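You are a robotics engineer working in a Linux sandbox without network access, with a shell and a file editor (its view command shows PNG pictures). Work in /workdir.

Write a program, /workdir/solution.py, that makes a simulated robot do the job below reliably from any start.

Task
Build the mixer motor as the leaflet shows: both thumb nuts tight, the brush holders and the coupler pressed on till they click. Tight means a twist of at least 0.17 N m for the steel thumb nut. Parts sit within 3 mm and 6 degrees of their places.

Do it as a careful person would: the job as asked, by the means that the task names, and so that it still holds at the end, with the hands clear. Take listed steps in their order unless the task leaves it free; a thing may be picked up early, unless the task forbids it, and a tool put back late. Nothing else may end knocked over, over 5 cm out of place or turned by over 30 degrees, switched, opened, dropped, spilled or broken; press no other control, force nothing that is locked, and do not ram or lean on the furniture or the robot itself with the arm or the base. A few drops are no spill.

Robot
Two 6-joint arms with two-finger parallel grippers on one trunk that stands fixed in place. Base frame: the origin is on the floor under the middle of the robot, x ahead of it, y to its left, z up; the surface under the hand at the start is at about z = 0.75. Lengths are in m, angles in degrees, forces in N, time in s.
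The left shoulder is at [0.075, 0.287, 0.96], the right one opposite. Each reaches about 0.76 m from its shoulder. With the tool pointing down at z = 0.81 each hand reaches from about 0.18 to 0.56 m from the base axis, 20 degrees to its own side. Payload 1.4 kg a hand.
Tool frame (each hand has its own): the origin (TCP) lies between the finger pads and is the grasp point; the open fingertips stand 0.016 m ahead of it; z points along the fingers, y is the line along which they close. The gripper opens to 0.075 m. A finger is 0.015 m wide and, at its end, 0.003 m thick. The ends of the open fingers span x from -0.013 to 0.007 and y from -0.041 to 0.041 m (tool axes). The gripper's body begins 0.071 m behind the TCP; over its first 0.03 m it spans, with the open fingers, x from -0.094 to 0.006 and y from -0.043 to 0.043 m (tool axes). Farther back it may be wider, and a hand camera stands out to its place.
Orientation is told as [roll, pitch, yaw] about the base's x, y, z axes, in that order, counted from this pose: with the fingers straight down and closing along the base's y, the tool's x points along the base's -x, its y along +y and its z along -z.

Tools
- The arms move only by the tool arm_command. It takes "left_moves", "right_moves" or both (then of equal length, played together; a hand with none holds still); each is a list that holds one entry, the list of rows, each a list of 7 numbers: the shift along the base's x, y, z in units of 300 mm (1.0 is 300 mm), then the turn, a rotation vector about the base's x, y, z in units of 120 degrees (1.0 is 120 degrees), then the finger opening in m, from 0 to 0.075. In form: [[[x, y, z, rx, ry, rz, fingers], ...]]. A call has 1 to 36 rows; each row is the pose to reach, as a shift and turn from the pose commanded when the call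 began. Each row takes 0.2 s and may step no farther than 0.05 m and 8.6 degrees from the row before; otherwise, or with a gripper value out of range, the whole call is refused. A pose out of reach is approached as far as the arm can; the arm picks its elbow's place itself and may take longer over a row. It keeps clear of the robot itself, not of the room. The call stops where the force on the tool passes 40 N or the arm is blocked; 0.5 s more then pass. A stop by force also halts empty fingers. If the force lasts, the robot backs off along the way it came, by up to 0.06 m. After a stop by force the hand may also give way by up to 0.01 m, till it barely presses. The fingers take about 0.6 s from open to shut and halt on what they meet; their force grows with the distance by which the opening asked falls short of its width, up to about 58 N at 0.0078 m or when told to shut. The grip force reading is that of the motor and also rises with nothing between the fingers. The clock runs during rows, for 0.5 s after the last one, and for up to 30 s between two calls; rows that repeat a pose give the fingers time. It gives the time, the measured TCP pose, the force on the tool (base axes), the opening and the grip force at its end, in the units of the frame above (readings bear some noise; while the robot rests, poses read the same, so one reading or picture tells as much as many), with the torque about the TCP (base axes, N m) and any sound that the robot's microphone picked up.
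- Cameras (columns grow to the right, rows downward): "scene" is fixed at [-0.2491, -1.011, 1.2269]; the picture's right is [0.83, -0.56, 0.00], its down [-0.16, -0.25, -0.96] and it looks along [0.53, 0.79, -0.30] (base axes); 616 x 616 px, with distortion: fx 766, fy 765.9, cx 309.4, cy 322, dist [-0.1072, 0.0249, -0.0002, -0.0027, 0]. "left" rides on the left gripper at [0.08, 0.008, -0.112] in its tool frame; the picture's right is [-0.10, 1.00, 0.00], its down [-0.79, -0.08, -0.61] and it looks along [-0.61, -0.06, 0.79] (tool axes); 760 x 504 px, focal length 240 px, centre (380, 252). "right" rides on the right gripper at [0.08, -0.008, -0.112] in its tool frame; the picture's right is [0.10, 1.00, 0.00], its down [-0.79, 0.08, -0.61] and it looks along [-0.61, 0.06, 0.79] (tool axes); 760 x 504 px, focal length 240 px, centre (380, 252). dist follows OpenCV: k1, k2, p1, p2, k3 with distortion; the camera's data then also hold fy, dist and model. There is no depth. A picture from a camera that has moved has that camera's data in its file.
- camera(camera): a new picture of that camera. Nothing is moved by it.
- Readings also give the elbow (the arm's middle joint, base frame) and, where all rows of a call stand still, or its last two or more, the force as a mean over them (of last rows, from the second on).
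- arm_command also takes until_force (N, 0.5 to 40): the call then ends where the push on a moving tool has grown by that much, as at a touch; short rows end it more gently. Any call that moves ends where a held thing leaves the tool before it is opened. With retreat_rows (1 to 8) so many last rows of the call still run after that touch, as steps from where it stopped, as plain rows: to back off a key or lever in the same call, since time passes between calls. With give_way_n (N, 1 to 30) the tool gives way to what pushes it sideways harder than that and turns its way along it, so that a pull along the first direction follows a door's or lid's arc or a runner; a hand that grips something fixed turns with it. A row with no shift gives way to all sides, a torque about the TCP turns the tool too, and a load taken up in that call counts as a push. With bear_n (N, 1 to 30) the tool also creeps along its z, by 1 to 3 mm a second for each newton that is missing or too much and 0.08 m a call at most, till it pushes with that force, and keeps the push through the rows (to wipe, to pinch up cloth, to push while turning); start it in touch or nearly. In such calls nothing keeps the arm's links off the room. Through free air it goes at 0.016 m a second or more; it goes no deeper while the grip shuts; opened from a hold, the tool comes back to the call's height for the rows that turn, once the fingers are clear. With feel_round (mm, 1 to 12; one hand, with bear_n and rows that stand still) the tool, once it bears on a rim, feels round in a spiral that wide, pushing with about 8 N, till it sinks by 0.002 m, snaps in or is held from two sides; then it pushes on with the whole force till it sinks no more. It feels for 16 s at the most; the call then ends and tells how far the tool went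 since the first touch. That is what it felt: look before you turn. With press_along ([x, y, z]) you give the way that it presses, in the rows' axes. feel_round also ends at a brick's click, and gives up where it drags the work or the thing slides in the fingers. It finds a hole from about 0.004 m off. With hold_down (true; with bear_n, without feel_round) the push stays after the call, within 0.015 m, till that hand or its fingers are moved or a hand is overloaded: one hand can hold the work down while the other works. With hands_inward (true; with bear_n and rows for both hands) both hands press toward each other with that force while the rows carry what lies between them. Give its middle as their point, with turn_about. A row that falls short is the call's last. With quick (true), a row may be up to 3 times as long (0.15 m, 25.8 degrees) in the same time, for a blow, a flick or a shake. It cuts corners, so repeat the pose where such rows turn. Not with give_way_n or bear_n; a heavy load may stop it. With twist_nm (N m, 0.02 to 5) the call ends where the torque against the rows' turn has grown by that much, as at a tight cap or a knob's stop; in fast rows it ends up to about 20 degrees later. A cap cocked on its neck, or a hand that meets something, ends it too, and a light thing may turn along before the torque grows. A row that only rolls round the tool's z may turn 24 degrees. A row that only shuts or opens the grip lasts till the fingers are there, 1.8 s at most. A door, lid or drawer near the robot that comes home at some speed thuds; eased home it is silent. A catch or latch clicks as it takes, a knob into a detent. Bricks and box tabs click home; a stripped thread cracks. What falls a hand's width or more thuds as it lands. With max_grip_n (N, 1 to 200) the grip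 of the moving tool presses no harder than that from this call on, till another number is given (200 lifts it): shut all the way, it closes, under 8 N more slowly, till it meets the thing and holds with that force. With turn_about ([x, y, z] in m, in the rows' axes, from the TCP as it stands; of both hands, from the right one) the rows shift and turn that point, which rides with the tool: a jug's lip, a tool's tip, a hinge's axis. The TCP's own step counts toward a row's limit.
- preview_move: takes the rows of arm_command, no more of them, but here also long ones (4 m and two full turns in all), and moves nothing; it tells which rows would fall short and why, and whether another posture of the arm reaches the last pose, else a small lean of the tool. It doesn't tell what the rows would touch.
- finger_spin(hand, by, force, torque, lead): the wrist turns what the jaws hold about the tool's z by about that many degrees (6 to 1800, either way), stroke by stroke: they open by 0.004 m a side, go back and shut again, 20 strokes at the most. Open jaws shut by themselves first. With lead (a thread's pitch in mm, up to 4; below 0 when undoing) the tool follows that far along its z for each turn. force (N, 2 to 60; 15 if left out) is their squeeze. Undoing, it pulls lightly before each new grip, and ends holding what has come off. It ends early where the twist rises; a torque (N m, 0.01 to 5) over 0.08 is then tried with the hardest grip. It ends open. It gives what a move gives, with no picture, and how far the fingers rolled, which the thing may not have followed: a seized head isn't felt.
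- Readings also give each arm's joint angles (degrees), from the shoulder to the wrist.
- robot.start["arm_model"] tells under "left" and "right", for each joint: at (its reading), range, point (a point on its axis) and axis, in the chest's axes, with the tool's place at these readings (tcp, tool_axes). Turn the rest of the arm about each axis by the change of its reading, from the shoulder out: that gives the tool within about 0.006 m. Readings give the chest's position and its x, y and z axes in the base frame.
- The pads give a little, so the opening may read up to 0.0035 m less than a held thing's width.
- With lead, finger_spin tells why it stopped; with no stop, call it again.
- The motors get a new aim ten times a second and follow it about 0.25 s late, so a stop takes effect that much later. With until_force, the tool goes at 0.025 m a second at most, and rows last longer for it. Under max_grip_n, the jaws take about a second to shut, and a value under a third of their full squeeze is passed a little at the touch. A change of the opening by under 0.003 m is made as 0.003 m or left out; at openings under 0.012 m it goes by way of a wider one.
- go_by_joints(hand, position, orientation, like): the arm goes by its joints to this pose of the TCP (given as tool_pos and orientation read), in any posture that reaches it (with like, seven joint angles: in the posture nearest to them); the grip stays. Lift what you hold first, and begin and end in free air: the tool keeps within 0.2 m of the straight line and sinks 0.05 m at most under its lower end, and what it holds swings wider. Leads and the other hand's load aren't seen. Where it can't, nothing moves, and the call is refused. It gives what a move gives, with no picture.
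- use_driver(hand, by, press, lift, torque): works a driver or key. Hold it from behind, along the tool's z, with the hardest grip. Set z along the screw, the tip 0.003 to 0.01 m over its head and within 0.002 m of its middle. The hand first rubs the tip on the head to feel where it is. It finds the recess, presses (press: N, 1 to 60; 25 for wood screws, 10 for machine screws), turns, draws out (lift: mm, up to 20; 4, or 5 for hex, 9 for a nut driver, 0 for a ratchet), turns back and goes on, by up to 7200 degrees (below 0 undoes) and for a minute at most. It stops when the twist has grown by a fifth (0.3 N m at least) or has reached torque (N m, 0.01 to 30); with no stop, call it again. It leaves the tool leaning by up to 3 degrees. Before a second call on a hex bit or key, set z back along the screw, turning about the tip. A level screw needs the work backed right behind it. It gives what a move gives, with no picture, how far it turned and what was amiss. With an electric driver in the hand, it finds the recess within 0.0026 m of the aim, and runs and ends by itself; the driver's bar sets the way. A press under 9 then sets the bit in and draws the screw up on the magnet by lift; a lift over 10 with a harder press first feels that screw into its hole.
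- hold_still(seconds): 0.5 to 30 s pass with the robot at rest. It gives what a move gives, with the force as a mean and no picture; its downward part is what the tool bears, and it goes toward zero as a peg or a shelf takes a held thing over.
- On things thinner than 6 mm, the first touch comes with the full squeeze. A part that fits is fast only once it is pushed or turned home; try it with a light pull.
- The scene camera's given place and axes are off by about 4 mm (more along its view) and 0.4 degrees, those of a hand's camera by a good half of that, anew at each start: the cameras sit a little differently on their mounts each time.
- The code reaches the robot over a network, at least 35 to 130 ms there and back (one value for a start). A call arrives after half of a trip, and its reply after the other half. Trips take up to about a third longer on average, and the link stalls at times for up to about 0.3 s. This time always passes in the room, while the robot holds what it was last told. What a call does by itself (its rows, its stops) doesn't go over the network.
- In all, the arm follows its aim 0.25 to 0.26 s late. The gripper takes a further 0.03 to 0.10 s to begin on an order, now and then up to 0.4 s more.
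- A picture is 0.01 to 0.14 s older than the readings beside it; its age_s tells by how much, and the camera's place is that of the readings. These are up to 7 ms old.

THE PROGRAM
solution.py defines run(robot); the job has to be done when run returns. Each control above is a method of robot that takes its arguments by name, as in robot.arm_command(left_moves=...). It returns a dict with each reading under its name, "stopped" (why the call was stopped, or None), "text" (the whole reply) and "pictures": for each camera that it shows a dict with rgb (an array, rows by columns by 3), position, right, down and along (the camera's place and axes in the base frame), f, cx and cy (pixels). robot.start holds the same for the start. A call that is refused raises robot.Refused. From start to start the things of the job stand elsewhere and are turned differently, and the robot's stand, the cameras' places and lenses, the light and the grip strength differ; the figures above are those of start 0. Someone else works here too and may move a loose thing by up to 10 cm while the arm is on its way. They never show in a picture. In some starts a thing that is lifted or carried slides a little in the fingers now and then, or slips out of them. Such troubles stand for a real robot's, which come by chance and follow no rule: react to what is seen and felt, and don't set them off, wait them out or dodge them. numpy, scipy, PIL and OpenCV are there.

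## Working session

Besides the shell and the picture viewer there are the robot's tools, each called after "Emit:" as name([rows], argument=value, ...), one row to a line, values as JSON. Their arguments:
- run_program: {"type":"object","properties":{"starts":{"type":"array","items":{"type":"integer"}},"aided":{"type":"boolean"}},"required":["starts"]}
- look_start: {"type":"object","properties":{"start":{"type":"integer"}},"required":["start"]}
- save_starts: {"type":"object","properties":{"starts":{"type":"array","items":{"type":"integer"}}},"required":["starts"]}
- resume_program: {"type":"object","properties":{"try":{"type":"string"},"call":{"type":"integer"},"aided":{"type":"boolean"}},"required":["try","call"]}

Start 0 reads:
t: 0.0
left_tool_pos: [0.2619, 0.0751, 1.0134]
left_orientation: [-0.3, 0.1, -0.1]
left_wrist_force: [-0.5, 0.1, 0.6]
left_torque: [0.0, -0.01, 0.01]
left_width: 0.075
left_finger_force: 0.0
left_joint angles: [42.4, 13.9, 0.0, 81.4, 84.6, 89.7, 42.2]
left_elbow: [0.122, 0.2443, 1.2161]
right_tool_pos: [0.3067, -0.1312, 1.0127]
right_orientation: [0.3, 0.0, 0.0]
right_wrist_force: [0.7, -0.9, -1.2]
right_torque: [0.01, 0.01, 0.0]
right_width: 0.075
right_finger_force: 0.0
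right_joint angles: [30.0, 14.5, 0.0, 80.7, 84.6, 89.8, 30.0]
right_elbow: [0.135, -0.2571, 1.216]
chest position: [0.0, -0.0001, 0.96]
chest axes: [[1.0, -0.0002, 0.0], [0.0002, 1.0, 0.0], [0.0, 0.0, 1.0]]
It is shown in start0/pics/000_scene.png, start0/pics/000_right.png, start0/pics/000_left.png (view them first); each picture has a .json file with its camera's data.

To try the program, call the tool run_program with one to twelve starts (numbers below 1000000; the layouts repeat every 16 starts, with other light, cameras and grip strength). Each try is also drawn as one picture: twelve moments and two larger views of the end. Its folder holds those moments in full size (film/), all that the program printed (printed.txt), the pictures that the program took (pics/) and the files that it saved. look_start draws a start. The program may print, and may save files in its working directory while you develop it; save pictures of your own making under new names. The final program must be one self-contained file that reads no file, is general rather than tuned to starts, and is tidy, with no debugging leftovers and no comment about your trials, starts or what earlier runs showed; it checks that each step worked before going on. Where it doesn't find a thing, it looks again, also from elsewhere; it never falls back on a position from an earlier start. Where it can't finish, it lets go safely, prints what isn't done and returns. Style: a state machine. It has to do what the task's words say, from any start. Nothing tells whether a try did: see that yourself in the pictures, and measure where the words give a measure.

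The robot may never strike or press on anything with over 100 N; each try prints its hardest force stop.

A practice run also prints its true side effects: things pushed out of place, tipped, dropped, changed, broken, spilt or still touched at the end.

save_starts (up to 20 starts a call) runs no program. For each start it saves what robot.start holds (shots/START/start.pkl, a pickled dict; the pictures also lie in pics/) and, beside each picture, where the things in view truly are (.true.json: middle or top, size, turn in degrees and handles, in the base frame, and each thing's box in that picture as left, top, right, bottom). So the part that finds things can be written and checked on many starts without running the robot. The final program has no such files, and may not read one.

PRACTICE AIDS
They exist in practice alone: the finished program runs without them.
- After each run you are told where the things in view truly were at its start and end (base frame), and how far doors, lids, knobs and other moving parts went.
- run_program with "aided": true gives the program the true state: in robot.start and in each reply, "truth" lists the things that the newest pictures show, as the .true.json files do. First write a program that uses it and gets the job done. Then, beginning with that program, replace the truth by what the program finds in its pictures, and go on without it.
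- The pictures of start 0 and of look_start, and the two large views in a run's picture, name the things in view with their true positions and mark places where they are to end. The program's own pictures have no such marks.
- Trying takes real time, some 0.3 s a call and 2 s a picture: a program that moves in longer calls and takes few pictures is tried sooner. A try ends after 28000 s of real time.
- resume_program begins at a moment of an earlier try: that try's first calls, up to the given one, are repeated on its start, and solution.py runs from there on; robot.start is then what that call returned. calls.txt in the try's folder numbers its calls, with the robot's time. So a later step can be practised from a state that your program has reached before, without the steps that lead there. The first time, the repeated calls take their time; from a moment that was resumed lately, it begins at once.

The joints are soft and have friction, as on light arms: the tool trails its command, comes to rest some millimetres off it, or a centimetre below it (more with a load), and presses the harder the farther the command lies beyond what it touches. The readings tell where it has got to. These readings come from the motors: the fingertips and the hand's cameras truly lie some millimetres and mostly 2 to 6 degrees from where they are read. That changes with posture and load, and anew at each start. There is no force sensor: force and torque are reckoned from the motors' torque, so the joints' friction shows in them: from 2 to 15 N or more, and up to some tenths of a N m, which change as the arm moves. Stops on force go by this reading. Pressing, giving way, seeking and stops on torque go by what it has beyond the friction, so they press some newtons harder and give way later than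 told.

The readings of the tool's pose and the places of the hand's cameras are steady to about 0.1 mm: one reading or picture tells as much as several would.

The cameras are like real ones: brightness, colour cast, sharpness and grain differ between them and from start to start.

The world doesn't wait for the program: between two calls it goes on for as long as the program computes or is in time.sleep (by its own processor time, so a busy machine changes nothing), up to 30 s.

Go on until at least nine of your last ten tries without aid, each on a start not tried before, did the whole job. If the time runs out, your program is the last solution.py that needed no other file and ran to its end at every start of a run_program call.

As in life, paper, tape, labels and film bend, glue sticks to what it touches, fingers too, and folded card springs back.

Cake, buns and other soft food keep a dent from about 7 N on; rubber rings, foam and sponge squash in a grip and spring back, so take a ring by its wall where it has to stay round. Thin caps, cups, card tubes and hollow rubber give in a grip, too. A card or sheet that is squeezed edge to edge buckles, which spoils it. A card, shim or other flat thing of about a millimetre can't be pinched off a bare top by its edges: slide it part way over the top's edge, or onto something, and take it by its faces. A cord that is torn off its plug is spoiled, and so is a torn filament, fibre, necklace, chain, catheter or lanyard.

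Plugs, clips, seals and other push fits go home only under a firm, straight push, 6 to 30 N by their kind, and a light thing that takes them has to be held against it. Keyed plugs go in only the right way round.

```bash
cd /workdir; ls -laR . | head -50; cat start0/pics/*.json; nproc; free -g; python3 -V; pip list 2>/dev/null | head -80
```

```text
.:
total 16
drwxr-xr-x  4 agent agent 4096 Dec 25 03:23 .
drwxr-xr-x 22 root  root  4096 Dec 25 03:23 ..
drwxr-xr-x  2 agent agent 4096 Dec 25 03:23 pics
drwxr-xr-x  3 agent agent 4096 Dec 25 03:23 start0

./pics:
total 8
drwxr-xr-x 2 agent agent 4096 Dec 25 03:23 .
drwxr-xr-x 4 agent agent 4096 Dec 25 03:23 ..

./start0:
total 12
drwxr-xr-x 3 agent agent 4096 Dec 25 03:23 .
drwxr-xr-x 4 agent agent 4096 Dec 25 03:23 ..
drwxr-xr-x 2 agent agent 4096 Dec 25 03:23 pics

./start0/pics:
total 1572
drwxr-xr-x 2 agent agent   4096 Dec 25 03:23 .
drwxr-xr-x 3 agent agent   4096 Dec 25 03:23 ..
-rw-r--r-- 1 agent agent    197 Jan  1  1970 000_left.json
-rw-r--r-- 1 agent agent 523257 Jan  1  1970 000_left.png
-rw-r--r-- 1 agent agent    199 Jan  1  1970 000_right.json
-rw-r--r-- 1 agent agent 581426 Jan  1  1970 000_right.png
-rw-r--r-- 1 agent agent    279 Jan  1  1970 000_scene.json
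-rw-r--r-- 1 agent agent 482728 Jan  1  1970 000_scene.png
{"position": [0.1817, 0.0833, 1.1254], "right": [0.0998, 0.995, -0.0048], "down": [0.7878, -0.076, 0.6113], "along": [0.6079, -0.0647, -0.7914], "f": 240.1, "cx": 380.0, "cy": 252.0, "age_s": 0.04}{"position": [0.2267, -0.1391, 1.1236], "right": [-0.0969, 0.9953, 0.0052], "down": [0.7868, 0.0734, 0.6128], "along": [0.6094, 0.0635, -0.7902], "f": 240.1, "cx": 380.0, "cy": 252.0, "age_s": 0.016}{"position": [-0.2491, -1.011, 1.2269], "right": [0.8301, -0.5576, 0.0], "down": [-0.1648, -0.2453, -0.9553], "along": [0.5327, 0.7931, -0.2955], "f": 766.0, "cx": 309.4, "cy": 322.0, "fy": 765.9, "dist": [-0.1072, 0.0249, -0.0002, -0.0027, 0], "model": "radial", "age_s": 0.111}2
               total        used        free      shared  buff/cache   available
Mem:               3           0           3           0           0           3
Swap:              0           0           0
Python 3.13.15
```

View /workdir/start0/pics/000_scene.png

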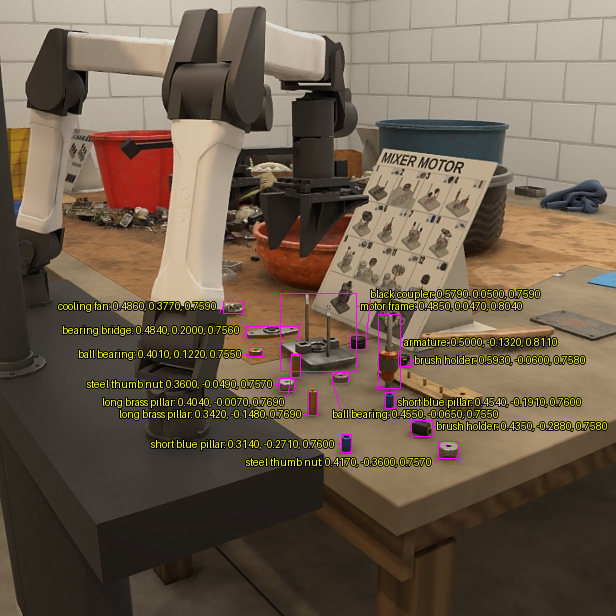

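View /workdir/start0/pics/000_right.png

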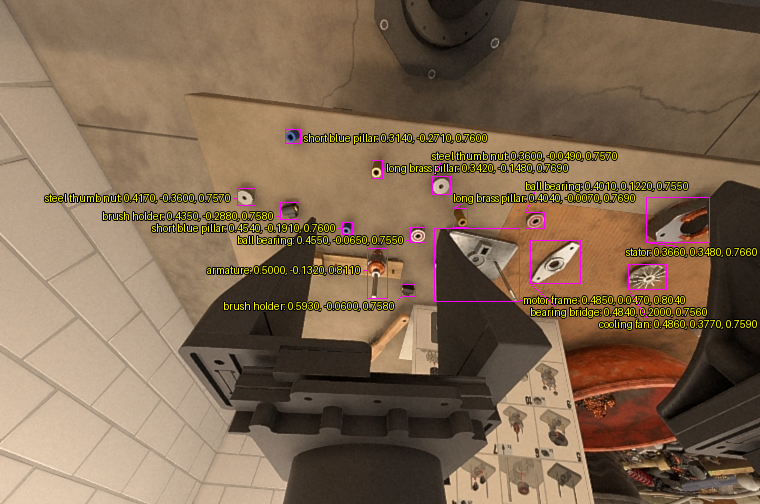

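View /workdir/start0/pics/000_left.png

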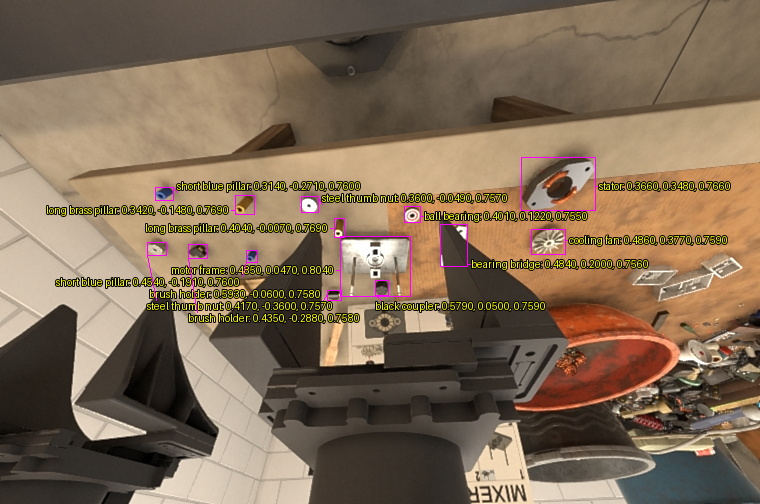

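Emit:
save_starts(starts=[0,1,2,3,4,5,6,7,8,9,10,11,12,13,14,15])

```text
shots/0: start.pkl, pics/000_scene.true.json, pics/000_right.true.json, pics/000_left.true.json
shots/1: start.pkl, pics/000_scene.true.json, pics/000_right.true.json, pics/000_left.true.json
shots/2: start.pkl, pics/000_scene.true.json, pics/000_right.true.json, pics/000_left.true.json
shots/3: start.pkl, pics/000_scene.true.json, pics/000_right.true.json, pics/000_left.true.json
shots/4: start.pkl, pics/000_scene.true.json, pics/000_right.true.json, pics/000_left.true.json
shots/5: start.pkl, pics/000_scene.true.json, pics/000_right.true.json, pics/000_left.true.json
shots/6: start.pkl, pics/000_scene.true.json, pics/000_right.true.json, pics/000_left.true.json
shots/7: start.pkl, pics/000_scene.true.json, pics/000_right.true.json, pics/000_left.true.json
shots/8: start.pkl, pics/000_scene.true.json, pics/000_right.true.json, pics/000_left.true.json
shots/9: start.pkl, pics/000_scene.true.json, pics/000_right.true.json, pics/000_left.true.json
shots/10: start.pkl, pics/000_scene.true.json, pics/000_right.true.json, pics/000_left.true.json
shots/11: start.pkl, pics/000_scene.true.json, pics/000_right.true.json, pics/000_left.true.json
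shots/12: start.pkl, pics/000_scene.true.json, pics/000_right.true.json, pics/000_left.true.json
shots/13: start.pkl, pics/000_scene.true.json, pics/000_right.true.json, pics/000_left.true.json
shots/14: start.pkl, pics/000_scene.true.json, pics/000_right.true.json, pics/000_left.true.json
shots/15: start.pkl, pics/000_scene.true.json, pics/000_right.true.json, pics/000_left.true.json
```

```bash
cd /workdir; ls -R shots | head -30; cat shots/0/pics/*scene*.true.json; python3 -c "
import pickle
d=pickle.load(open('shots/0/start.pkl','rb'))
for k,v in d.items():
    if k!='pictures': print(k,v)
print(d['pictures'].keys())
"; python3 -c "import numpy,scipy,cv2,PIL;print(numpy.__version__,scipy.__version__,cv2.__version__,PIL.__version__)"; which gcc g++ cc; python3 -c "import matplotlib"; python3 -c "import torch"; python3 -c "import sklearn"; python3 -c "import numba"
```

```text
shots:
0
1
10
11
12
13
14
15
2
3
4
5
6
7
8
9

shots/0:
pics
start.pkl

shots/0/pics:
000_left.json
000_left.png
000_left.true.json
000_right.json
000_right.png
000_right.true.json
000_scene.json
{"time_s": 0.0, "things": [{"name": "motor frame", "centre": [0.485, 0.047, 0.804], "size": [0.13, 0.09, 0.108], "yaw": -96.0, "tilt": 0, "foot_top_z": [0.75, 0.858], "box": [280, 293, 356, 371]}, {"name": "ball bearing", "centre": [0.401, 0.122, 0.755], "size": [0.026, 0.026, 0.01], "yaw": -180.0, "tilt": 0, "foot_top_z": [0.75, 0.76], "box": [248, 347, 262, 356]}, {"name": "ball bearing", "centre": [0.455, -0.065, 0.755], "size": [0.026, 0.026, 0.01], "yaw": 107.0, "tilt": 0, "foot_top_z": [0.75, 0.76], "box": [332, 372, 348, 383]}, {"name": "long brass pillar", "centre": [0.404, -0.007, 0.769], "size": [0.014, 0.014, 0.038], "yaw": -178.0, "tilt": 0, "foot_top_z": [0.75, 0.788], "box": [291, 354, 300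, 377]}, {"name": "short blue pillar", "centre": [0.454, -0.191, 0.76], "size": [0.014, 0.014, 0.02], "yaw": 66.0, "tilt": 0, "foot_top_z": [0.75, 0.77], "box": [385, 392, 394, 408]}, {"name": "long brass pillar", "centre": [0.342, -0.148, 0.769], "size": [0.014, 0.014, 0.038], "yaw": 108.0, "tilt": 0, "foot_top_z": [0.75, 0.788], "box": [308, 389, 317, 415]}, {"name": "short blue pillar", "centre": [0.314, -0.271, 0.76], "size": [0.014, 0.014, 0.02], "yaw": -60.0, "tilt": 0, "foot_top_z": [0.75, 0.77], "box": [341, 434, 351, 452]}, {"name": "stator", "centre": [0.366, 0.348, 0.766], "size": [0.096, 0.056, 0.033], "yaw": 129.0, "tilt": 0, "foot_top_z": [0.75, 0.783]}, {"name": "armature", "centre": [0.5, -0.132, 0.811], "size": [0.035, 0.035, 0.123], "yaw": 93.0, "tilt": 0, "foot_top_z": [0.75, 0.873], "box": [378, 314, 400, 388]}, {"name": "bearing bridge", "centre": [0.484, 0.2, 0.756], "size": [0.1, 0.038, 0.013], "yaw": 164.0, "tilt": 0, "foot_top_z": [0.75, 0.763], "box": [246, 326, 298, 339]}, {"name": "cooling fan", "centre": [0.486, 0.377, 0.759], "size": [0.054, 0.054, 0.018], "yaw": 145.0, "tilt": 0, "foot_top_z": [0.75, 0.768], "box": [223, 301, 243, 313]}, {"name": "brush holder", "centre": [0.593, -0.06, 0.758], "size": [0.016, 0.031, 0.023], "yaw": -5.0, "tilt": 90, "foot_top_z": [0.75, 0.766], "box": [398, 353, 410, 366]}, {"name": "steel thumb nut", "centre": [0.417, -0.36, 0.757], "size": [0.025, 0.025, 0.014], "yaw": 46.0, "tilt": 0, "foot_top_z": [0.75, 0.764], "box": [438, 441, 458, 458]}, {"name": "brush holder", "centre": [0.435, -0.288, 0.758], "size": [0.016, 0.031, 0.023], "yaw": 20.0, "tilt": 90, "foot_top_z": [0.75, 0.766], "box": [411, 420, 432, 436]}, {"name": "steel thumb nut", "centre": [0.36, -0.049, 0.757], "size": [0.025, 0.025, 0.014],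 "yaw": -161.0, "tilt": 0, "foot_top_z": [0.75, 0.764], "box": [279, 378, 294, 391]}, {"name": "black coupler", "centre": [0.579, 0.05, 0.759], "size": [0.03, 0.03, 0.018], "yaw": 145.0, "tilt": 0, "foot_top_z": [0.75, 0.768], "box": [350, 335, 366, 349]}]}stopped None
text t: 0.0
left_tool_pos: [0.2619, 0.0751, 1.0134]
left_orientation: [-0.3, 0.1, -0.1]
left_wrist_force: [-0.5, 0.1, 0.6]
left_torque: [0.0, -0.01, 0.01]
left_width: 0.075
left_finger_force: 0.0
left_joint angles: [42.4, 13.9, 0.0, 81.4, 84.6, 89.7, 42.2]
left_elbow: [0.122, 0.2443, 1.2161]
right_tool_pos: [0.3067, -0.1312, 1.0127]
right_orientation: [0.3, 0.0, 0.0]
right_wrist_force: [0.7, -0.9, -1.2]
right_torque: [0.01, 0.01, 0.0]
right_width: 0.075
right_finger_force: 0.0
right_joint angles: [30.0, 14.5, 0.0, 80.7, 84.6, 89.8, 30.0]
right_elbow: [0.135, -0.2571, 1.216]
chest position: [0.0, -0.0001, 0.96]
chest axes: [[1.0, -0.0002, 0.0], [0.0002, 1.0, 0.0], [0.0, 0.0, 1.0]]
t 0.0
left_tool_pos [0.2619, 0.0751, 1.0134]
left_orientation [-0.3, 0.1, -0.1]
left_wrist_force [-0.5, 0.1, 0.6]
left_torque [0.0, -0.01, 0.01]
left_width 0.075
left_finger_force 0.0
left_joint angles [42.4, 13.9, 0.0, 81.4, 84.6, 89.7, 42.2]
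left_elbow [0.122, 0.2443, 1.2161]
right_tool_pos [0.3067, -0.1312, 1.0127]
right_orientation [0.3, 0.0, 0.0]
right_wrist_force [0.7, -0.9, -1.2]
right_torque [0.01, 0.01, 0.0]
right_width 0.075
right_finger_force 0.0
right_joint angles [30.0, 14.5, 0.0, 80.7, 84.6, 89.8, 30.0]
right_elbow [0.135, -0.2571, 1.216]
chest position [0.0, -0.0001, 0.96]
chest axes [[1.0, -0.0002, 0.0], [0.0002, 1.0, 0.0], [0.0, 0.0, 1.0]]
arm_model {'left': {'at': [42.36, 13.88, 0.0, 81.38, 84.63, 89.74, 42.22], 'range': [[-148.0, 173.0], [-88.0, 118.0], [0.0, 0.0], [2.0, 175.0], [-88.0, 88.0], [2.0, 178.0], [-118.0, 118.0]], 'point': [[0.06, 0.3, -0.0409], [0.0748, 0.2865, 0.0], [0.0748, 0.2865, 0.0], [0.1215, 0.2439, 0.2563], [0.3059, 0.0758, 0.2936], [0.3352, 0.0491, 0.2197], [0.306, 0.0755, 0.1843]], 'axis': [[0.0, 0.0, -1.0], [0.6737, 0.739, 0.0], [0.0, 0.0, 0.0], [0.6737, 0.739, 0.0], [0.6737, 0.739, 0.0], [0.739, -0.6737, 0.0019], [0.0016, 0.0046, 1.0]], 'slides': [False, False, False, False, False, False, False], 'tcp': [0.2618, 0.075, 0.0534], 'tool_axes': [[-1.0, 0.0024, 0.0016], [0.0024, 1.0, -0.0046], [-0.0016, -0.0046, -1.0]]}, 'right': {'at': [30.0, 14.51, 0.0, 80.73, 84.61, 89.76, 30.03], 'range': [[-148.0, 173.0], [-88.0, 118.0], [0.0, 0.0], [2.0, 175.0], [-88.0, 88.0], [2.0, 178.0], [-118.0, 118.0]], 'point': [[0.06, -0.3, -0.0409], [0.0773, -0.29, 0.0], [0.0773, -0.29, 0.0], [0.1346, -0.2569, 0.2556], [0.3506, -0.1322, 0.293], [0.385, -0.1124, 0.2191], [0.3508, -0.1319, 0.1837]], 'axis': [[0.0, 0.0, 1.0], [-0.4999, 0.8661, 0.0], [0.0, 0.0, 0.0], [-0.4999, 0.8661, 0.0], [-0.4999, 0.8661, 0.0], [-0.8661, -0.4999, -0.0028], [0.0003, 0.0051, -1.0]], 'slides': [False, False, False, False, False, False, False], 'tcp': [0.3069, -0.1313, 0.0527], 'tool_axes': [[-1.0, 0.0007, -0.0002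], [0.0007, 1.0, 0.0051], [0.0003, 0.0051, -1.0]]}}
dict_keys(['scene', 'right', 'left'])
2.3.5 1.16.1 4.12.0 12.3.0which: no gcc in (/usr/local/sbin:/usr/local/bin:/usr/sbin:/usr/bin:/sbin:/bin)
which: no g++ in (/usr/local/sbin:/usr/local/bin:/usr/sbin:/usr/bin:/sbin:/bin)
which: no cc in (/usr/local/sbin:/usr/local/bin:/usr/sbin:/usr/bin:/sbin:/bin)
Traceback (most recent call last):
  File "<string>", line 1, in <module>
    import matplotlib
ModuleNotFoundError: No module named 'matplotlib'
Traceback (most recent call last):
  File "<string>", line 1, in <module>
    import torch
ModuleNotFoundError: No module named 'torch'
Traceback (most recent call last):
  File "<string>", line 1, in <module>
    import sklearn
ModuleNotFoundError: No module named 'sklearn'
Traceback (most recent call last):
  File "<string>", line 1, in <module>
    import numba
ModuleNotFoundError: No module named 'numba'
```

```bash
cd /workdir; cat > /tmp/a.py <<'E'
import json,glob,cv2,numpy as np
for s in range(16):
    th={}
    for c in ['scene','left','right']:
        for t in json.load(open(f'shots/{s}/pics/000_{c}.true.json'))['things']:
            th[(t['name'],tuple(t['centre']))]=t
    print('---',s,len(th))
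    for k in sorted(th):
        t=th[k]; print('  ',t['name'].ljust(20),t['centre'],t['size'],t['yaw'],t['tilt'],{a:b for a,b in t.items() if a not in('name','centre','size','yaw','tilt','box','foot_top_z')}, t['foot_top_z'])
ims=[cv2.imread(f'shots/{s}/pics/000_scene.png') for s in range(16)]
print([i.shape for i in ims])
for k in range(4):
    a=[cv2.resize(i,(800,800),interpolation=cv2.INTER_CUBIC) for i in ims[4*k:4*k+4]]
    cv2.imwrite(f'/tmp/sc{k}.png',np.vstack([np.hstack(a[:2]),np.hstack(a[2:])]))
im=ims[0][130:370,290:520]
cv2.imwrite('/tmp/leaf.png',cv2.resize(im,None,fx=5,fy=5,interpolation=cv2.INTER_CUBIC))
E
python3 /tmp/a.py
```

```text
--- 0 16
   armature             [0.5, -0.132, 0.811] [0.035, 0.035, 0.123] 93.0 0 {} [0.75, 0.873]
   ball bearing         [0.401, 0.122, 0.755] [0.026, 0.026, 0.01] -180.0 0 {} [0.75, 0.76]
   ball bearing         [0.455, -0.065, 0.755] [0.026, 0.026, 0.01] 107.0 0 {} [0.75, 0.76]
   bearing bridge       [0.484, 0.2, 0.756] [0.1, 0.038, 0.013] 164.0 0 {} [0.75, 0.763]
   black coupler        [0.579, 0.05, 0.759] [0.03, 0.03, 0.018] 145.0 0 {} [0.75, 0.768]
   brush holder         [0.435, -0.288, 0.758] [0.016, 0.031, 0.023] 20.0 90 {} [0.75, 0.766]
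   brush holder         [0.593, -0.06, 0.758] [0.016, 0.031, 0.023] -5.0 90 {} [0.75, 0.766]
   cooling fan          [0.486, 0.377, 0.759] [0.054, 0.054, 0.018] 145.0 0 {} [0.75, 0.768]
   long brass pillar    [0.342, -0.148, 0.769] [0.014, 0.014, 0.038] 108.0 0 {} [0.75, 0.788]
   long brass pillar    [0.404, -0.007, 0.769] [0.014, 0.014, 0.038] -178.0 0 {} [0.75, 0.788]
   motor frame          [0.485, 0.047, 0.804] [0.13, 0.09, 0.108] -96.0 0 {} [0.75, 0.858]
   short blue pillar    [0.314, -0.271, 0.76] [0.014, 0.014, 0.02] -60.0 0 {} [0.75, 0.77]
   short blue pillar    [0.454, -0.191, 0.76] [0.014, 0.014, 0.02] 66.0 0 {} [0.75, 0.77]
   stator               [0.366, 0.348, 0.766] [0.096, 0.056, 0.033] 129.0 0 {} [0.75, 0.783]
   steel thumb nut      [0.36, -0.049, 0.757] [0.025, 0.025, 0.014] -161.0 0 {} [0.75, 0.764]
   steel thumb nut      [0.417, -0.36, 0.757] [0.025, 0.025, 0.014] 46.0 0 {} [0.75, 0.764]
--- 1 16
   armature             [0.467, -0.357, 0.811] [0.035, 0.035, 0.123] 171.0 0 {} [0.75, 0.873]
   ball bearing         [0.399, 0.271, 0.755] [0.026, 0.026, 0.01] -171.0 0 {} [0.75, 0.76]
   ball bearing         [0.581, 0.128, 0.755] [0.026, 0.026, 0.01] -88.0 0 {} [0.75, 0.76]
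   bearing bridge       [0.427, 0.382, 0.756] [0.1, 0.038, 0.013] 2.0 0 {} [0.75, 0.763]
   black coupler        [0.592, 0.268, 0.759] [0.03, 0.03, 0.018] -148.0 0 {} [0.75, 0.768]
   brush holder         [0.483, -0.269, 0.758] [0.016, 0.031, 0.023] 138.0 90 {} [0.75, 0.766]
   brush holder         [0.6, -0.231, 0.758] [0.016, 0.031, 0.023] -122.0 90 {} [0.75, 0.766]
   cooling fan          [0.341, 0.041, 0.759] [0.054, 0.054, 0.018] -66.0 0 {} [0.75, 0.768]
   long brass pillar    [0.429, -0.119, 0.769] [0.014, 0.014, 0.038] 81.0 0 {} [0.75, 0.788]
   long brass pillar    [0.619, -0.279, 0.769] [0.014, 0.014, 0.038] 1.0 0 {} [0.75, 0.788]
   motor frame          [0.529, -0.022, 0.804] [0.13, 0.09, 0.108] 167.0 0 {} [0.75, 0.858]
   short blue pillar    [0.402, -0.001, 0.76] [0.014, 0.014, 0.02] 80.0 0 {} [0.75, 0.77]
   short blue pillar    [0.408, -0.398, 0.76] [0.014, 0.014, 0.02] -12.0 0 {} [0.75, 0.77]
   stator               [0.474, 0.169, 0.766] [0.096, 0.056, 0.033] -113.0 0 {} [0.75, 0.783]
   steel thumb nut      [0.393, -0.239, 0.757] [0.025, 0.025, 0.014] -35.0 0 {} [0.75, 0.764]
   steel thumb nut      [0.446, -0.16, 0.757] [0.025, 0.025, 0.014] 106.0 0 {} [0.75, 0.764]
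--- 2 16
   armature             [0.374, -0.083, 0.811] [0.035, 0.035, 0.123] -154.0 0 {} [0.75, 0.873]
   ball bearing         [0.234, -0.092, 0.755] [0.026, 0.026, 0.01] -29.0 0 {} [0.75, 0.76]
   ball bearing         [0.447, 0.344, 0.755] [0.026, 0.026, 0.01] 143.0 0 {} [0.75, 0.76]
   bearing bridge       [0.402, 0.19, 0.756] [0.1, 0.038, 0.013] 15.0 0 {} [0.75, 0.763]
   black coupler        [0.324, 0.29, 0.759] [0.03, 0.03, 0.018] 113.0 0 {} [0.75, 0.768]
   brush holder         [0.368, -0.302, 0.758] [0.016, 0.031, 0.023] -130.0 90 {} [0.75, 0.766]
   brush holder         [0.462, -0.356, 0.758] [0.016, 0.031, 0.023] -41.0 90 {} [0.75, 0.766]
   cooling fan          [0.338, 0.374, 0.759] [0.054, 0.054, 0.018] 93.0 0 {} [0.75, 0.768]
   long brass pillar    [0.254, -0.004, 0.769] [0.014, 0.014, 0.038] -25.0 0 {} [0.75, 0.788]
   long brass pillar    [0.486, 0.206, 0.769] [0.014, 0.014, 0.038] -89.0 0 {} [0.75, 0.788]
   motor frame          [0.41, 0.037, 0.804] [0.13, 0.09, 0.108] -96.0 0 {} [0.75, 0.858]
   short blue pillar    [0.272, -0.297, 0.76] [0.014, 0.014, 0.02] 68.0 0 {} [0.75, 0.77]
   short blue pillar    [0.334, 0.023, 0.76] [0.014, 0.014, 0.02] 97.0 0 {} [0.75, 0.77]
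   stator               [0.236, 0.163, 0.766] [0.096, 0.056, 0.033] 111.0 0 {} [0.75, 0.783]
   steel thumb nut      [0.273, -0.172, 0.757] [0.025, 0.025, 0.014] -178.0 0 {} [0.75, 0.764]
   steel thumb nut      [0.495, 0.061, 0.757] [0.025, 0.025, 0.014] -114.0 0 {} [0.75, 0.764]
--- 3 16
   armature             [0.321, -0.299, 0.811] [0.035, 0.035, 0.123] 93.0 0 {} [0.75, 0.873]
   ball bearing         [0.324, 0.063, 0.755] [0.026, 0.026, 0.01] -69.0 0 {} [0.75, 0.76]
   ball bearing         [0.391, 0.082, 0.755] [0.026, 0.026, 0.01] 142.0 0 {} [0.75, 0.76]
   bearing bridge       [0.407, 0.196, 0.756] [0.1, 0.038, 0.013] 149.0 0 {} [0.75, 0.763]
   black coupler        [0.28, 0.195, 0.759] [0.03, 0.03, 0.018] 46.0 0 {} [0.75, 0.768]
   brush holder         [0.429, -0.138, 0.758] [0.016, 0.031, 0.023] 128.0 90 {} [0.75, 0.766]
   brush holder         [0.477, 0.107, 0.758] [0.016, 0.031, 0.023] 69.0 90 {} [0.75, 0.766]
   cooling fan          [0.43, 0.321, 0.759] [0.054, 0.054, 0.018] 113.0 0 {} [0.75, 0.768]
   long brass pillar    [0.279, -0.122, 0.769] [0.014, 0.014, 0.038] -111.0 0 {} [0.75, 0.788]
   long brass pillar    [0.565, -0.241, 0.769] [0.014, 0.014, 0.038] 42.0 0 {} [0.75, 0.788]
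   motor frame          [0.455, -0.031, 0.804] [0.13, 0.09, 0.108] -84.0 0 {} [0.75, 0.858]
   short blue pillar    [0.323, -0.125, 0.76] [0.014, 0.014, 0.02] -21.0 0 {} [0.75, 0.77]
   short blue pillar    [0.536, 0.011, 0.76] [0.014, 0.014, 0.02] -49.0 0 {} [0.75, 0.77]
   stator               [0.34, -0.032, 0.766] [0.096, 0.056, 0.033] -110.0 0 {} [0.75, 0.783]
   steel thumb nut      [0.396, -0.23, 0.757] [0.025, 0.025, 0.014] -135.0 0 {} [0.75, 0.764]
   steel thumb nut      [0.484, -0.413, 0.757] [0.025, 0.025, 0.014] 52.0 0 {} [0.75, 0.764]
--- 4 16
   armature             [0.375, -0.289, 0.811] [0.035, 0.035, 0.123] -117.0 0 {} [0.75, 0.873]
   ball bearing         [0.422, 0.105, 0.755] [0.026, 0.026, 0.01] 98.0 0 {} [0.75, 0.76]
   ball bearing         [0.508, 0.088, 0.755] [0.026, 0.026, 0.01] 171.0 0 {} [0.75, 0.76]
   bearing bridge       [0.535, 0.281, 0.756] [0.1, 0.038, 0.013] -14.0 0 {} [0.75, 0.763]
   black coupler        [0.587, 0.017, 0.759] [0.03, 0.03, 0.018] -178.0 0 {} [0.75, 0.768]
   brush holder         [0.404, 0.019, 0.758] [0.016, 0.031, 0.023] -154.0 90 {} [0.75, 0.766]
   brush holder         [0.6, -0.112, 0.758] [0.016, 0.031, 0.023] -74.0 90 {} [0.75, 0.766]
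   cooling fan          [0.56, 0.153, 0.759] [0.054, 0.054, 0.018] 178.0 0 {} [0.75, 0.768]
   long brass pillar    [0.519, -0.25, 0.777] [0.014, 0.014, 0.038] 62.0 0 {} [0.758, 0.796]
   long brass pillar    [0.611, -0.177, 0.769] [0.014, 0.014, 0.038] 140.0 0 {} [0.75, 0.788]
   motor frame          [0.505, -0.095, 0.804] [0.13, 0.09, 0.108] 88.0 0 {} [0.75, 0.858]
   short blue pillar    [0.578, -0.342, 0.76] [0.014, 0.014, 0.02] -109.0 0 {} [0.75, 0.77]
   short blue pillar    [0.601, -0.267, 0.76] [0.014, 0.014, 0.02] -141.0 0 {} [0.75, 0.77]
   stator               [0.358, -0.116, 0.766] [0.096, 0.056, 0.033] 29.0 0 {} [0.75, 0.783]
   steel thumb nut      [0.415, -0.322, 0.757] [0.025, 0.025, 0.014] 123.0 0 {} [0.75, 0.764]
   steel thumb nut      [0.474, 0.025, 0.757] [0.025, 0.025, 0.014] 165.0 0 {} [0.75, 0.764]
--- 5 16
   armature             [0.466, -0.112, 0.811] [0.035, 0.035, 0.123] 115.0 0 {} [0.75, 0.873]
   ball bearing         [0.56, 0.344, 0.755] [0.026, 0.026, 0.01] 117.0 0 {} [0.75, 0.76]
   ball bearing         [0.638, 0.009, 0.755] [0.026, 0.026, 0.01] 16.0 0 {} [0.75, 0.76]
   bearing bridge       [0.559, 0.256, 0.756] [0.1, 0.038, 0.013] 88.0 0 {} [0.75, 0.763]
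   black coupler        [0.513, 0.019, 0.759] [0.03, 0.03, 0.018] -62.0 0 {} [0.75, 0.768]
   brush holder         [0.415, -0.19, 0.758] [0.016, 0.031, 0.023] 86.0 90 {} [0.75, 0.766]
   brush holder         [0.641, 0.267, 0.758] [0.016, 0.031, 0.023] 149.0 90 {} [0.75, 0.766]
   cooling fan          [0.55, 0.483, 0.759] [0.054, 0.054, 0.018] 172.0 0 {} [0.75, 0.768]
   long brass pillar    [0.373, 0.001, 0.769] [0.014, 0.014, 0.038] -147.0 0 {} [0.75, 0.788]
   long brass pillar    [0.475, -0.273, 0.769] [0.014, 0.014, 0.038] 160.0 0 {} [0.75, 0.788]
   motor frame          [0.56, 0.125, 0.804] [0.13, 0.09, 0.108] -179.0 0 {} [0.75, 0.858]
   short blue pillar    [0.419, 0.029, 0.76] [0.014, 0.014, 0.02] 110.0 0 {} [0.75, 0.77]
   short blue pillar    [0.429, -0.277, 0.76] [0.014, 0.014, 0.02] -160.0 0 {} [0.75, 0.77]
   stator               [0.41, 0.267, 0.766] [0.096, 0.056, 0.033] -104.0 0 {} [0.75, 0.783]
   steel thumb nut      [0.529, -0.039, 0.757] [0.025, 0.025, 0.014] -139.0 0 {} [0.75, 0.764]
   steel thumb nut      [0.656, -0.228, 0.757] [0.025, 0.025, 0.014] -168.0 0 {} [0.75, 0.764]
--- 6 16
   armature             [0.429, -0.242, 0.811] [0.035, 0.035, 0.123] -76.0 0 {} [0.75, 0.873]
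   ball bearing         [0.479, 0.414, 0.755] [0.026, 0.026, 0.01] -59.0 0 {} [0.75, 0.76]
   ball bearing         [0.524, 0.334, 0.755] [0.026, 0.026, 0.01] -112.0 0 {} [0.75, 0.76]
   bearing bridge       [0.388, 0.07, 0.756] [0.1, 0.038, 0.013] 100.0 0 {} [0.75, 0.763]
   black coupler        [0.452, 0.186, 0.759] [0.03, 0.03, 0.018] -156.0 0 {} [0.75, 0.768]
   brush holder         [0.374, -0.248, 0.758] [0.016, 0.031, 0.023] -155.0 90 {} [0.75, 0.766]
   brush holder         [0.499, -0.226, 0.758] [0.016, 0.031, 0.023] 150.0 90 {} [0.75, 0.766]
   cooling fan          [0.624, 0.329, 0.759] [0.054, 0.054, 0.018] -83.0 0 {} [0.75, 0.768]
   long brass pillar    [0.478, 0.061, 0.769] [0.014, 0.014, 0.038] -84.0 0 {} [0.75, 0.788]
   long brass pillar    [0.509, -0.004, 0.769] [0.014, 0.014, 0.038] -167.0 0 {} [0.75, 0.788]
   motor frame          [0.601, 0.037, 0.804] [0.13, 0.09, 0.108] 94.0 0 {} [0.75, 0.858]
   short blue pillar    [0.476, -0.156, 0.76] [0.014, 0.014, 0.02] -16.0 0 {} [0.75, 0.77]
   short blue pillar    [0.644, -0.257, 0.76] [0.014, 0.014, 0.02] 177.0 0 {} [0.75, 0.77]
   stator               [0.558, 0.227, 0.766] [0.096, 0.056, 0.033] -50.0 0 {} [0.75, 0.783]
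   steel thumb nut      [0.475, 0.114, 0.757] [0.025, 0.025, 0.014] 156.0 0 {} [0.75, 0.764]
   steel thumb nut      [0.521, -0.142, 0.757] [0.025, 0.025, 0.014] 77.0 0 {} [0.75, 0.764]
--- 7 16
   armature             [0.309, -0.203, 0.811] [0.035, 0.035, 0.123] 16.0 0 {} [0.75, 0.873]
   ball bearing         [0.404, 0.313, 0.755] [0.026, 0.026, 0.01] -7.0 0 {} [0.75, 0.76]
   ball bearing         [0.45, 0.12, 0.755] [0.026, 0.026, 0.01] 18.0 0 {} [0.75, 0.76]
   bearing bridge       [0.208, -0.029, 0.756] [0.1, 0.038, 0.013] 43.0 0 {} [0.75, 0.763]
   black coupler        [0.431, 0.177, 0.759] [0.03, 0.03, 0.018] 72.0 0 {} [0.75, 0.768]
   brush holder         [0.314, -0.473, 0.758] [0.016, 0.031, 0.023] -68.0 90 {} [0.75, 0.766]
   brush holder         [0.45, -0.246, 0.758] [0.016, 0.031, 0.023] -165.0 90 {} [0.75, 0.766]
   cooling fan          [0.196, 0.13, 0.759] [0.054, 0.054, 0.018] -66.0 0 {} [0.75, 0.768]
   long brass pillar    [0.308, 0.069, 0.769] [0.014, 0.014, 0.038] -54.0 0 {} [0.75, 0.788]
   long brass pillar    [0.454, -0.316, 0.769] [0.014, 0.014, 0.038] 35.0 0 {} [0.75, 0.788]
   motor frame          [0.367, -0.063, 0.804] [0.13, 0.09, 0.108] 41.0 0 {} [0.75, 0.858]
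   short blue pillar    [0.29, -0.353, 0.76] [0.014, 0.014, 0.02] 157.0 0 {} [0.75, 0.77]
   short blue pillar    [0.34, -0.274, 0.76] [0.014, 0.014, 0.02] 137.0 0 {} [0.75, 0.77]
   stator               [0.338, 0.144, 0.766] [0.096, 0.056, 0.033] -163.0 0 {} [0.75, 0.783]
   steel thumb nut      [0.253, -0.227, 0.757] [0.025, 0.025, 0.014] 34.0 0 {} [0.75, 0.764]
   steel thumb nut      [0.452, -0.194, 0.757] [0.025, 0.025, 0.014] 95.0 0 {} [0.75, 0.764]
--- 8 16
   armature             [0.381, -0.111, 0.811] [0.035, 0.035, 0.123] 146.0 0 {} [0.75, 0.873]
   ball bearing         [0.275, 0.144, 0.755] [0.026, 0.026, 0.01] -81.0 0 {} [0.75, 0.76]
   ball bearing         [0.277, 0.278, 0.755] [0.026, 0.026, 0.01] 145.0 0 {} [0.75, 0.76]
   bearing bridge       [0.384, 0.237, 0.756] [0.1, 0.038, 0.013] -113.0 0 {} [0.75, 0.763]
   black coupler        [0.343, 0.394, 0.759] [0.03, 0.03, 0.018] 19.0 0 {} [0.75, 0.768]
   brush holder         [0.317, 0.038, 0.758] [0.016, 0.031, 0.023] -142.0 90 {} [0.75, 0.766]
   brush holder         [0.551, -0.188, 0.758] [0.016, 0.031, 0.023] -178.0 90 {} [0.75, 0.766]
   cooling fan          [0.486, 0.278, 0.759] [0.054, 0.054, 0.018] -78.0 0 {} [0.75, 0.768]
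   long brass pillar    [0.319, -0.1, 0.769] [0.014, 0.014, 0.038] 34.0 0 {} [0.75, 0.788]
   long brass pillar    [0.363, -0.06, 0.769] [0.014, 0.014, 0.038] -92.0 0 {} [0.75, 0.788]
   motor frame          [0.457, 0.093, 0.804] [0.13, 0.09, 0.108] -1.0 0 {} [0.75, 0.858]
   short blue pillar    [0.355, 0.11, 0.76] [0.014, 0.014, 0.02] 33.0 0 {} [0.75, 0.77]
   short blue pillar    [0.454, -0.043, 0.76] [0.014, 0.014, 0.02] -79.0 0 {} [0.75, 0.77]
   stator               [0.498, 0.392, 0.766] [0.096, 0.056, 0.033] -62.0 0 {} [0.75, 0.783]
   steel thumb nut      [0.398, 0.01, 0.757] [0.025, 0.025, 0.014] 118.0 0 {} [0.75, 0.764]
   steel thumb nut      [0.512, -0.343, 0.757] [0.025, 0.025, 0.014] 37.0 0 {} [0.75, 0.764]
--- 9 16
   armature             [0.348, -0.205, 0.811] [0.035, 0.035, 0.123] -38.0 0 {} [0.75, 0.873]
   ball bearing         [0.38, 0.135, 0.755] [0.026, 0.026, 0.01] -65.0 0 {} [0.75, 0.76]
   ball bearing         [0.41, -0.077, 0.755] [0.026, 0.026, 0.01] 44.0 0 {} [0.75, 0.76]
   bearing bridge       [0.54, 0.269, 0.756] [0.1, 0.038, 0.013] -104.0 0 {} [0.75, 0.763]
   black coupler        [0.594, 0.37, 0.759] [0.03, 0.03, 0.018] 50.0 0 {} [0.75, 0.768]
   brush holder         [0.512, 0.086, 0.758] [0.016, 0.031, 0.023] -17.0 90 {} [0.75, 0.766]
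   brush holder         [0.584, 0.132, 0.758] [0.016, 0.031, 0.023] -46.0 90 {} [0.75, 0.766]
   cooling fan          [0.373, 0.274, 0.759] [0.054, 0.054, 0.018] -12.0 0 {} [0.75, 0.768]
   long brass pillar    [0.479, -0.365, 0.769] [0.014, 0.014, 0.038] 57.0 0 {} [0.75, 0.788]
   long brass pillar    [0.615, -0.352, 0.769] [0.014, 0.014, 0.038] 138.0 0 {} [0.75, 0.788]
   motor frame          [0.525, -0.003, 0.804] [0.13, 0.09, 0.108] 180.0 0 {} [0.75, 0.858]
   short blue pillar    [0.34, -0.064, 0.76] [0.014, 0.014, 0.02] -29.0 0 {} [0.75, 0.77]
   short blue pillar    [0.407, -0.023, 0.76] [0.014, 0.014, 0.02] -90.0 0 {} [0.75, 0.77]
   stator               [0.354, 0.395, 0.766] [0.096, 0.056, 0.033] 14.0 0 {} [0.75, 0.783]
   steel thumb nut      [0.475, -0.292, 0.757] [0.025, 0.025, 0.014] -76.0 0 {} [0.75, 0.764]
   steel thumb nut      [0.604, -0.237, 0.757] [0.025, 0.025, 0.014] -1.0 0 {} [0.75, 0.764]
--- 10 16
   armature             [0.341, -0.265, 0.811] [0.035, 0.035, 0.123] 119.0 0 {} [0.75, 0.873]
   ball bearing         [0.359, -0.032, 0.755] [0.026, 0.026, 0.01] 46.0 0 {} [0.75, 0.76]
   ball bearing         [0.407, -0.25, 0.755] [0.026, 0.026, 0.01] -153.0 0 {} [0.75, 0.76]
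   bearing bridge       [0.384, 0.049, 0.756] [0.1, 0.038, 0.013] 152.0 0 {} [0.75, 0.763]
   black coupler        [0.358, 0.126, 0.759] [0.03, 0.03, 0.018] 46.0 0 {} [0.75, 0.768]
   brush holder         [0.396, -0.107, 0.758] [0.016, 0.031, 0.023] -114.0 90 {} [0.75, 0.766]
   brush holder         [0.468, 0.07, 0.758] [0.016, 0.031, 0.023] -168.0 90 {} [0.75, 0.766]
   cooling fan          [0.583, 0.121, 0.759] [0.054, 0.054, 0.018] -62.0 0 {} [0.75, 0.768]
   long brass pillar    [0.443, -0.056, 0.769] [0.014, 0.014, 0.038] 112.0 0 {} [0.75, 0.788]
   long brass pillar    [0.462, -0.185, 0.769] [0.014, 0.014, 0.038] -164.0 0 {} [0.75, 0.788]
   motor frame          [0.524, -0.036, 0.804] [0.13, 0.09, 0.108] -95.0 0 {} [0.75, 0.858]
   short blue pillar    [0.608, -0.054, 0.76] [0.014, 0.014, 0.02] -127.0 0 {} [0.75, 0.77]
   short blue pillar    [0.624, -0.318, 0.76] [0.014, 0.014, 0.02] 142.0 0 {} [0.75, 0.77]
   stator               [0.518, 0.242, 0.766] [0.096, 0.056, 0.033] -148.0 0 {} [0.75, 0.783]
   steel thumb nut      [0.492, -0.302, 0.757] [0.025, 0.025, 0.014] 178.0 0 {} [0.75, 0.764]
   steel thumb nut      [0.539, -0.451, 0.757] [0.025, 0.025, 0.014] -70.0 0 {} [0.75, 0.764]
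--- 11 16
   armature             [0.417, -0.265, 0.811] [0.035, 0.035, 0.123] 33.0 0 {} [0.75, 0.873]
   ball bearing         [0.32, -0.027, 0.755] [0.026, 0.026, 0.01] -135.0 0 {} [0.75, 0.76]
   ball bearing         [0.411, -0.019, 0.755] [0.026, 0.026, 0.01] 130.0 0 {} [0.75, 0.76]
   bearing bridge       [0.279, -0.151, 0.756] [0.1, 0.038, 0.013] -95.0 0 {} [0.75, 0.763]
   black coupler        [0.376, 0.218, 0.759] [0.03, 0.03, 0.018] -81.0 0 {} [0.75, 0.768]
   brush holder         [0.36, 0.083, 0.758] [0.016, 0.031, 0.023] 69.0 90 {} [0.75, 0.766]
   brush holder         [0.376, -0.194, 0.758] [0.016, 0.031, 0.023] 8.0 90 {} [0.75, 0.766]
   cooling fan          [0.488, 0.221, 0.759] [0.054, 0.054, 0.018] 92.0 0 {} [0.75, 0.768]
   long brass pillar    [0.339, -0.085, 0.769] [0.014, 0.014, 0.038] 83.0 0 {} [0.75, 0.788]
   long brass pillar    [0.369, -0.422, 0.769] [0.014, 0.014, 0.038] 37.0 0 {} [0.75, 0.788]
   motor frame          [0.502, -0.035, 0.804] [0.13, 0.09, 0.108] 82.0 0 {} [0.75, 0.858]
   short blue pillar    [0.364, -0.305, 0.76] [0.014, 0.014, 0.02] -158.0 0 {} [0.75, 0.77]
   short blue pillar    [0.506, -0.377, 0.76] [0.014, 0.014, 0.02] -49.0 0 {} [0.75, 0.77]
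   stator               [0.47, 0.129, 0.766] [0.096, 0.056, 0.033] -1.0 0 {} [0.75, 0.783]
   steel thumb nut      [0.387, -0.095, 0.757] [0.025, 0.025, 0.014] -3.0 0 {} [0.75, 0.764]
   steel thumb nut      [0.574, -0.265, 0.757] [0.025, 0.025, 0.014] -71.0 0 {} [0.75, 0.764]
--- 12 16
   armature             [0.46, -0.269, 0.811] [0.035, 0.035, 0.123] 105.0 0 {} [0.75, 0.873]
   ball bearing         [0.348, 0.275, 0.755] [0.026, 0.026, 0.01] -97.0 0 {} [0.75, 0.76]
   ball bearing         [0.404, 0.051, 0.755] [0.026, 0.026, 0.01] -144.0 0 {} [0.75, 0.76]
   bearing bridge       [0.446, 0.285, 0.756] [0.1, 0.038, 0.013] -162.0 0 {} [0.75, 0.763]
   black coupler        [0.36, 0.113, 0.759] [0.03, 0.03, 0.018] -62.0 0 {} [0.75, 0.768]
   brush holder         [0.378, -0.316, 0.758] [0.016, 0.031, 0.023] 91.0 90 {} [0.75, 0.766]
   brush holder         [0.59, -0.341, 0.758] [0.016, 0.031, 0.023] 163.0 90 {} [0.75, 0.766]
   cooling fan          [0.549, 0.303, 0.759] [0.054, 0.054, 0.018] 7.0 0 {} [0.75, 0.768]
   long brass pillar    [0.385, -0.009, 0.769] [0.014, 0.014, 0.038] 49.0 0 {} [0.75, 0.788]
   long brass pillar    [0.509, -0.08, 0.777] [0.014, 0.014, 0.038] 103.0 0 {} [0.758, 0.796]
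   motor frame          [0.516, 0.033, 0.804] [0.13, 0.09, 0.108] -153.0 0 {} [0.75, 0.858]
   short blue pillar    [0.579, -0.261, 0.76] [0.014, 0.014, 0.02] -44.0 0 {} [0.75, 0.77]
   short blue pillar    [0.579, -0.181, 0.76] [0.014, 0.014, 0.02] 61.0 0 {} [0.75, 0.77]
   stator               [0.473, 0.186, 0.766] [0.096, 0.056, 0.033] 31.0 0 {} [0.75, 0.783]
   steel thumb nut      [0.336, -0.008, 0.757] [0.025, 0.025, 0.014] -71.0 0 {} [0.75, 0.764]
   steel thumb nut      [0.372, -0.098, 0.757] [0.025, 0.025, 0.014] 129.0 0 {} [0.75, 0.764]
--- 13 16
   armature             [0.375, -0.057, 0.811] [0.035, 0.035, 0.123] -110.0 0 {} [0.75, 0.873]
   ball bearing         [0.259, 0.059, 0.755] [0.026, 0.026, 0.01] 102.0 0 {} [0.75, 0.76]
   ball bearing         [0.313, 0.04, 0.755] [0.026, 0.026, 0.01] -39.0 0 {} [0.75, 0.76]
   bearing bridge       [0.384, 0.269, 0.756] [0.1, 0.038, 0.013] -93.0 0 {} [0.75, 0.763]
   black coupler        [0.296, 0.125, 0.759] [0.03, 0.03, 0.018] -178.0 0 {} [0.75, 0.768]
   brush holder         [0.249, -0.288, 0.758] [0.016, 0.031, 0.023] -100.0 90 {} [0.75, 0.766]
   brush holder         [0.393, -0.268, 0.758] [0.016, 0.031, 0.023] 15.0 90 {} [0.75, 0.766]
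   cooling fan          [0.304, 0.326, 0.759] [0.054, 0.054, 0.018] -160.0 0 {} [0.75, 0.768]
   long brass pillar    [0.504, 0.049, 0.769] [0.014, 0.014, 0.038] 107.0 0 {} [0.75, 0.788]
   long brass pillar    [0.51, 0.135, 0.769] [0.014, 0.014, 0.038] 95.0 0 {} [0.75, 0.788]
   motor frame          [0.419, 0.102, 0.804] [0.13, 0.09, 0.108] -96.0 0 {} [0.75, 0.858]
   short blue pillar    [0.326, 0.25, 0.76] [0.014, 0.014, 0.02] -145.0 0 {} [0.75, 0.77]
   short blue pillar    [0.495, -0.328, 0.76] [0.014, 0.014, 0.02] -175.0 0 {} [0.75, 0.77]
   stator               [0.208, 0.166, 0.766] [0.096, 0.056, 0.033] -143.0 0 {} [0.75, 0.783]
   steel thumb nut      [0.233, -0.128, 0.757] [0.025, 0.025, 0.014] 45.0 0 {} [0.75, 0.764]
   steel thumb nut      [0.509, -0.142, 0.757] [0.025, 0.025, 0.014] -73.0 0 {} [0.75, 0.764]
--- 14 16
   armature             [0.35, -0.147, 0.811] [0.035, 0.035, 0.123] 31.0 0 {} [0.75, 0.873]
   ball bearing         [0.363, 0.405, 0.755] [0.026, 0.026, 0.01] -134.0 0 {} [0.75, 0.76]
   ball bearing         [0.44, 0.366, 0.755] [0.026, 0.026, 0.01] -9.0 0 {} [0.75, 0.76]
   bearing bridge       [0.448, 0.267, 0.756] [0.1, 0.038, 0.013] 122.0 0 {} [0.75, 0.763]
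   black coupler        [0.616, 0.451, 0.759] [0.03, 0.03, 0.018] 157.0 0 {} [0.75, 0.768]
   brush holder         [0.442, -0.031, 0.758] [0.016, 0.031, 0.023] -58.0 90 {} [0.75, 0.766]
   brush holder         [0.602, -0.075, 0.758] [0.016, 0.031, 0.023] 53.0 90 {} [0.75, 0.766]
   cooling fan          [0.548, 0.372, 0.759] [0.054, 0.054, 0.018] -32.0 0 {} [0.75, 0.768]
   long brass pillar    [0.342, 0.038, 0.769] [0.014, 0.014, 0.038] 152.0 0 {} [0.75, 0.788]
   long brass pillar    [0.508, -0.312, 0.769] [0.014, 0.014, 0.038] -40.0 0 {} [0.75, 0.788]
   motor frame          [0.495, 0.077, 0.804] [0.13, 0.09, 0.108] 29.0 0 {} [0.75, 0.858]
   short blue pillar    [0.476, -0.244, 0.76] [0.014, 0.014, 0.02] 31.0 0 {} [0.75, 0.77]
   short blue pillar    [0.486, -0.15, 0.76] [0.014, 0.014, 0.02] -46.0 0 {} [0.75, 0.77]
   stator               [0.568, 0.231, 0.766] [0.096, 0.056, 0.033] -81.0 0 {} [0.75, 0.783]
   steel thumb nut      [0.353, 0.151, 0.757] [0.025, 0.025, 0.014] 155.0 0 {} [0.75, 0.764]
   steel thumb nut      [0.413, -0.262, 0.757] [0.025, 0.025, 0.014] -131.0 0 {} [0.75, 0.764]
--- 15 16
   armature             [0.354, -0.02, 0.811] [0.035, 0.035, 0.123] 76.0 0 {} [0.75, 0.873]
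   ball bearing         [0.494, 0.209, 0.755] [0.026, 0.026, 0.01] -37.0 0 {} [0.75, 0.76]
   ball bearing         [0.535, 0.158, 0.755] [0.026, 0.026, 0.01] 96.0 0 {} [0.75, 0.76]
   bearing bridge       [0.374, 0.251, 0.756] [0.1, 0.038, 0.013] 161.0 0 {} [0.75, 0.763]
   black coupler        [0.411, 0.161, 0.759] [0.03, 0.03, 0.018] -159.0 0 {} [0.75, 0.768]
   brush holder         [0.272, 0.058, 0.758] [0.016, 0.031, 0.023] -53.0 90 {} [0.75, 0.766]
   brush holder         [0.505, 0.094, 0.758] [0.016, 0.031, 0.023] 147.0 90 {} [0.75, 0.766]
   cooling fan          [0.367, 0.453, 0.759] [0.054, 0.054, 0.018] 108.0 0 {} [0.75, 0.768]
   long brass pillar    [0.353, 0.037, 0.769] [0.014, 0.014, 0.038] -39.0 0 {} [0.75, 0.788]
   long brass pillar    [0.385, -0.221, 0.769] [0.014, 0.014, 0.038] 151.0 0 {} [0.75, 0.788]
   motor frame          [0.28, -0.198, 0.804] [0.13, 0.09, 0.108] -135.0 0 {} [0.75, 0.858]
   short blue pillar    [0.405, 0.015, 0.76] [0.014, 0.014, 0.02] -28.0 0 {} [0.75, 0.77]
   short blue pillar    [0.495, 0.035, 0.76] [0.014, 0.014, 0.02] 178.0 0 {} [0.75, 0.77]
   stator               [0.503, 0.321, 0.766] [0.096, 0.056, 0.033] 24.0 0 {} [0.75, 0.783]
   steel thumb nut      [0.542, 0.008, 0.757] [0.025, 0.025, 0.014] -146.0 0 {} [0.75, 0.764]
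   steel thumb nut      [0.55, -0.149, 0.757] [0.025, 0.025, 0.014] -103.0 0 {} [0.75, 0.764]
[(616, 616, 3), (616, 616, 3), (616, 616, 3), (616, 616, 3), (616, 616, 3), (616, 616, 3), (616, 616, 3), (616, 616, 3), (616, 616, 3), (616, 616, 3), (616, 616, 3), (616, 616, 3), (616, 616, 3), (616, 616, 3), (616, 616, 3), (616, 616, 3)]
```

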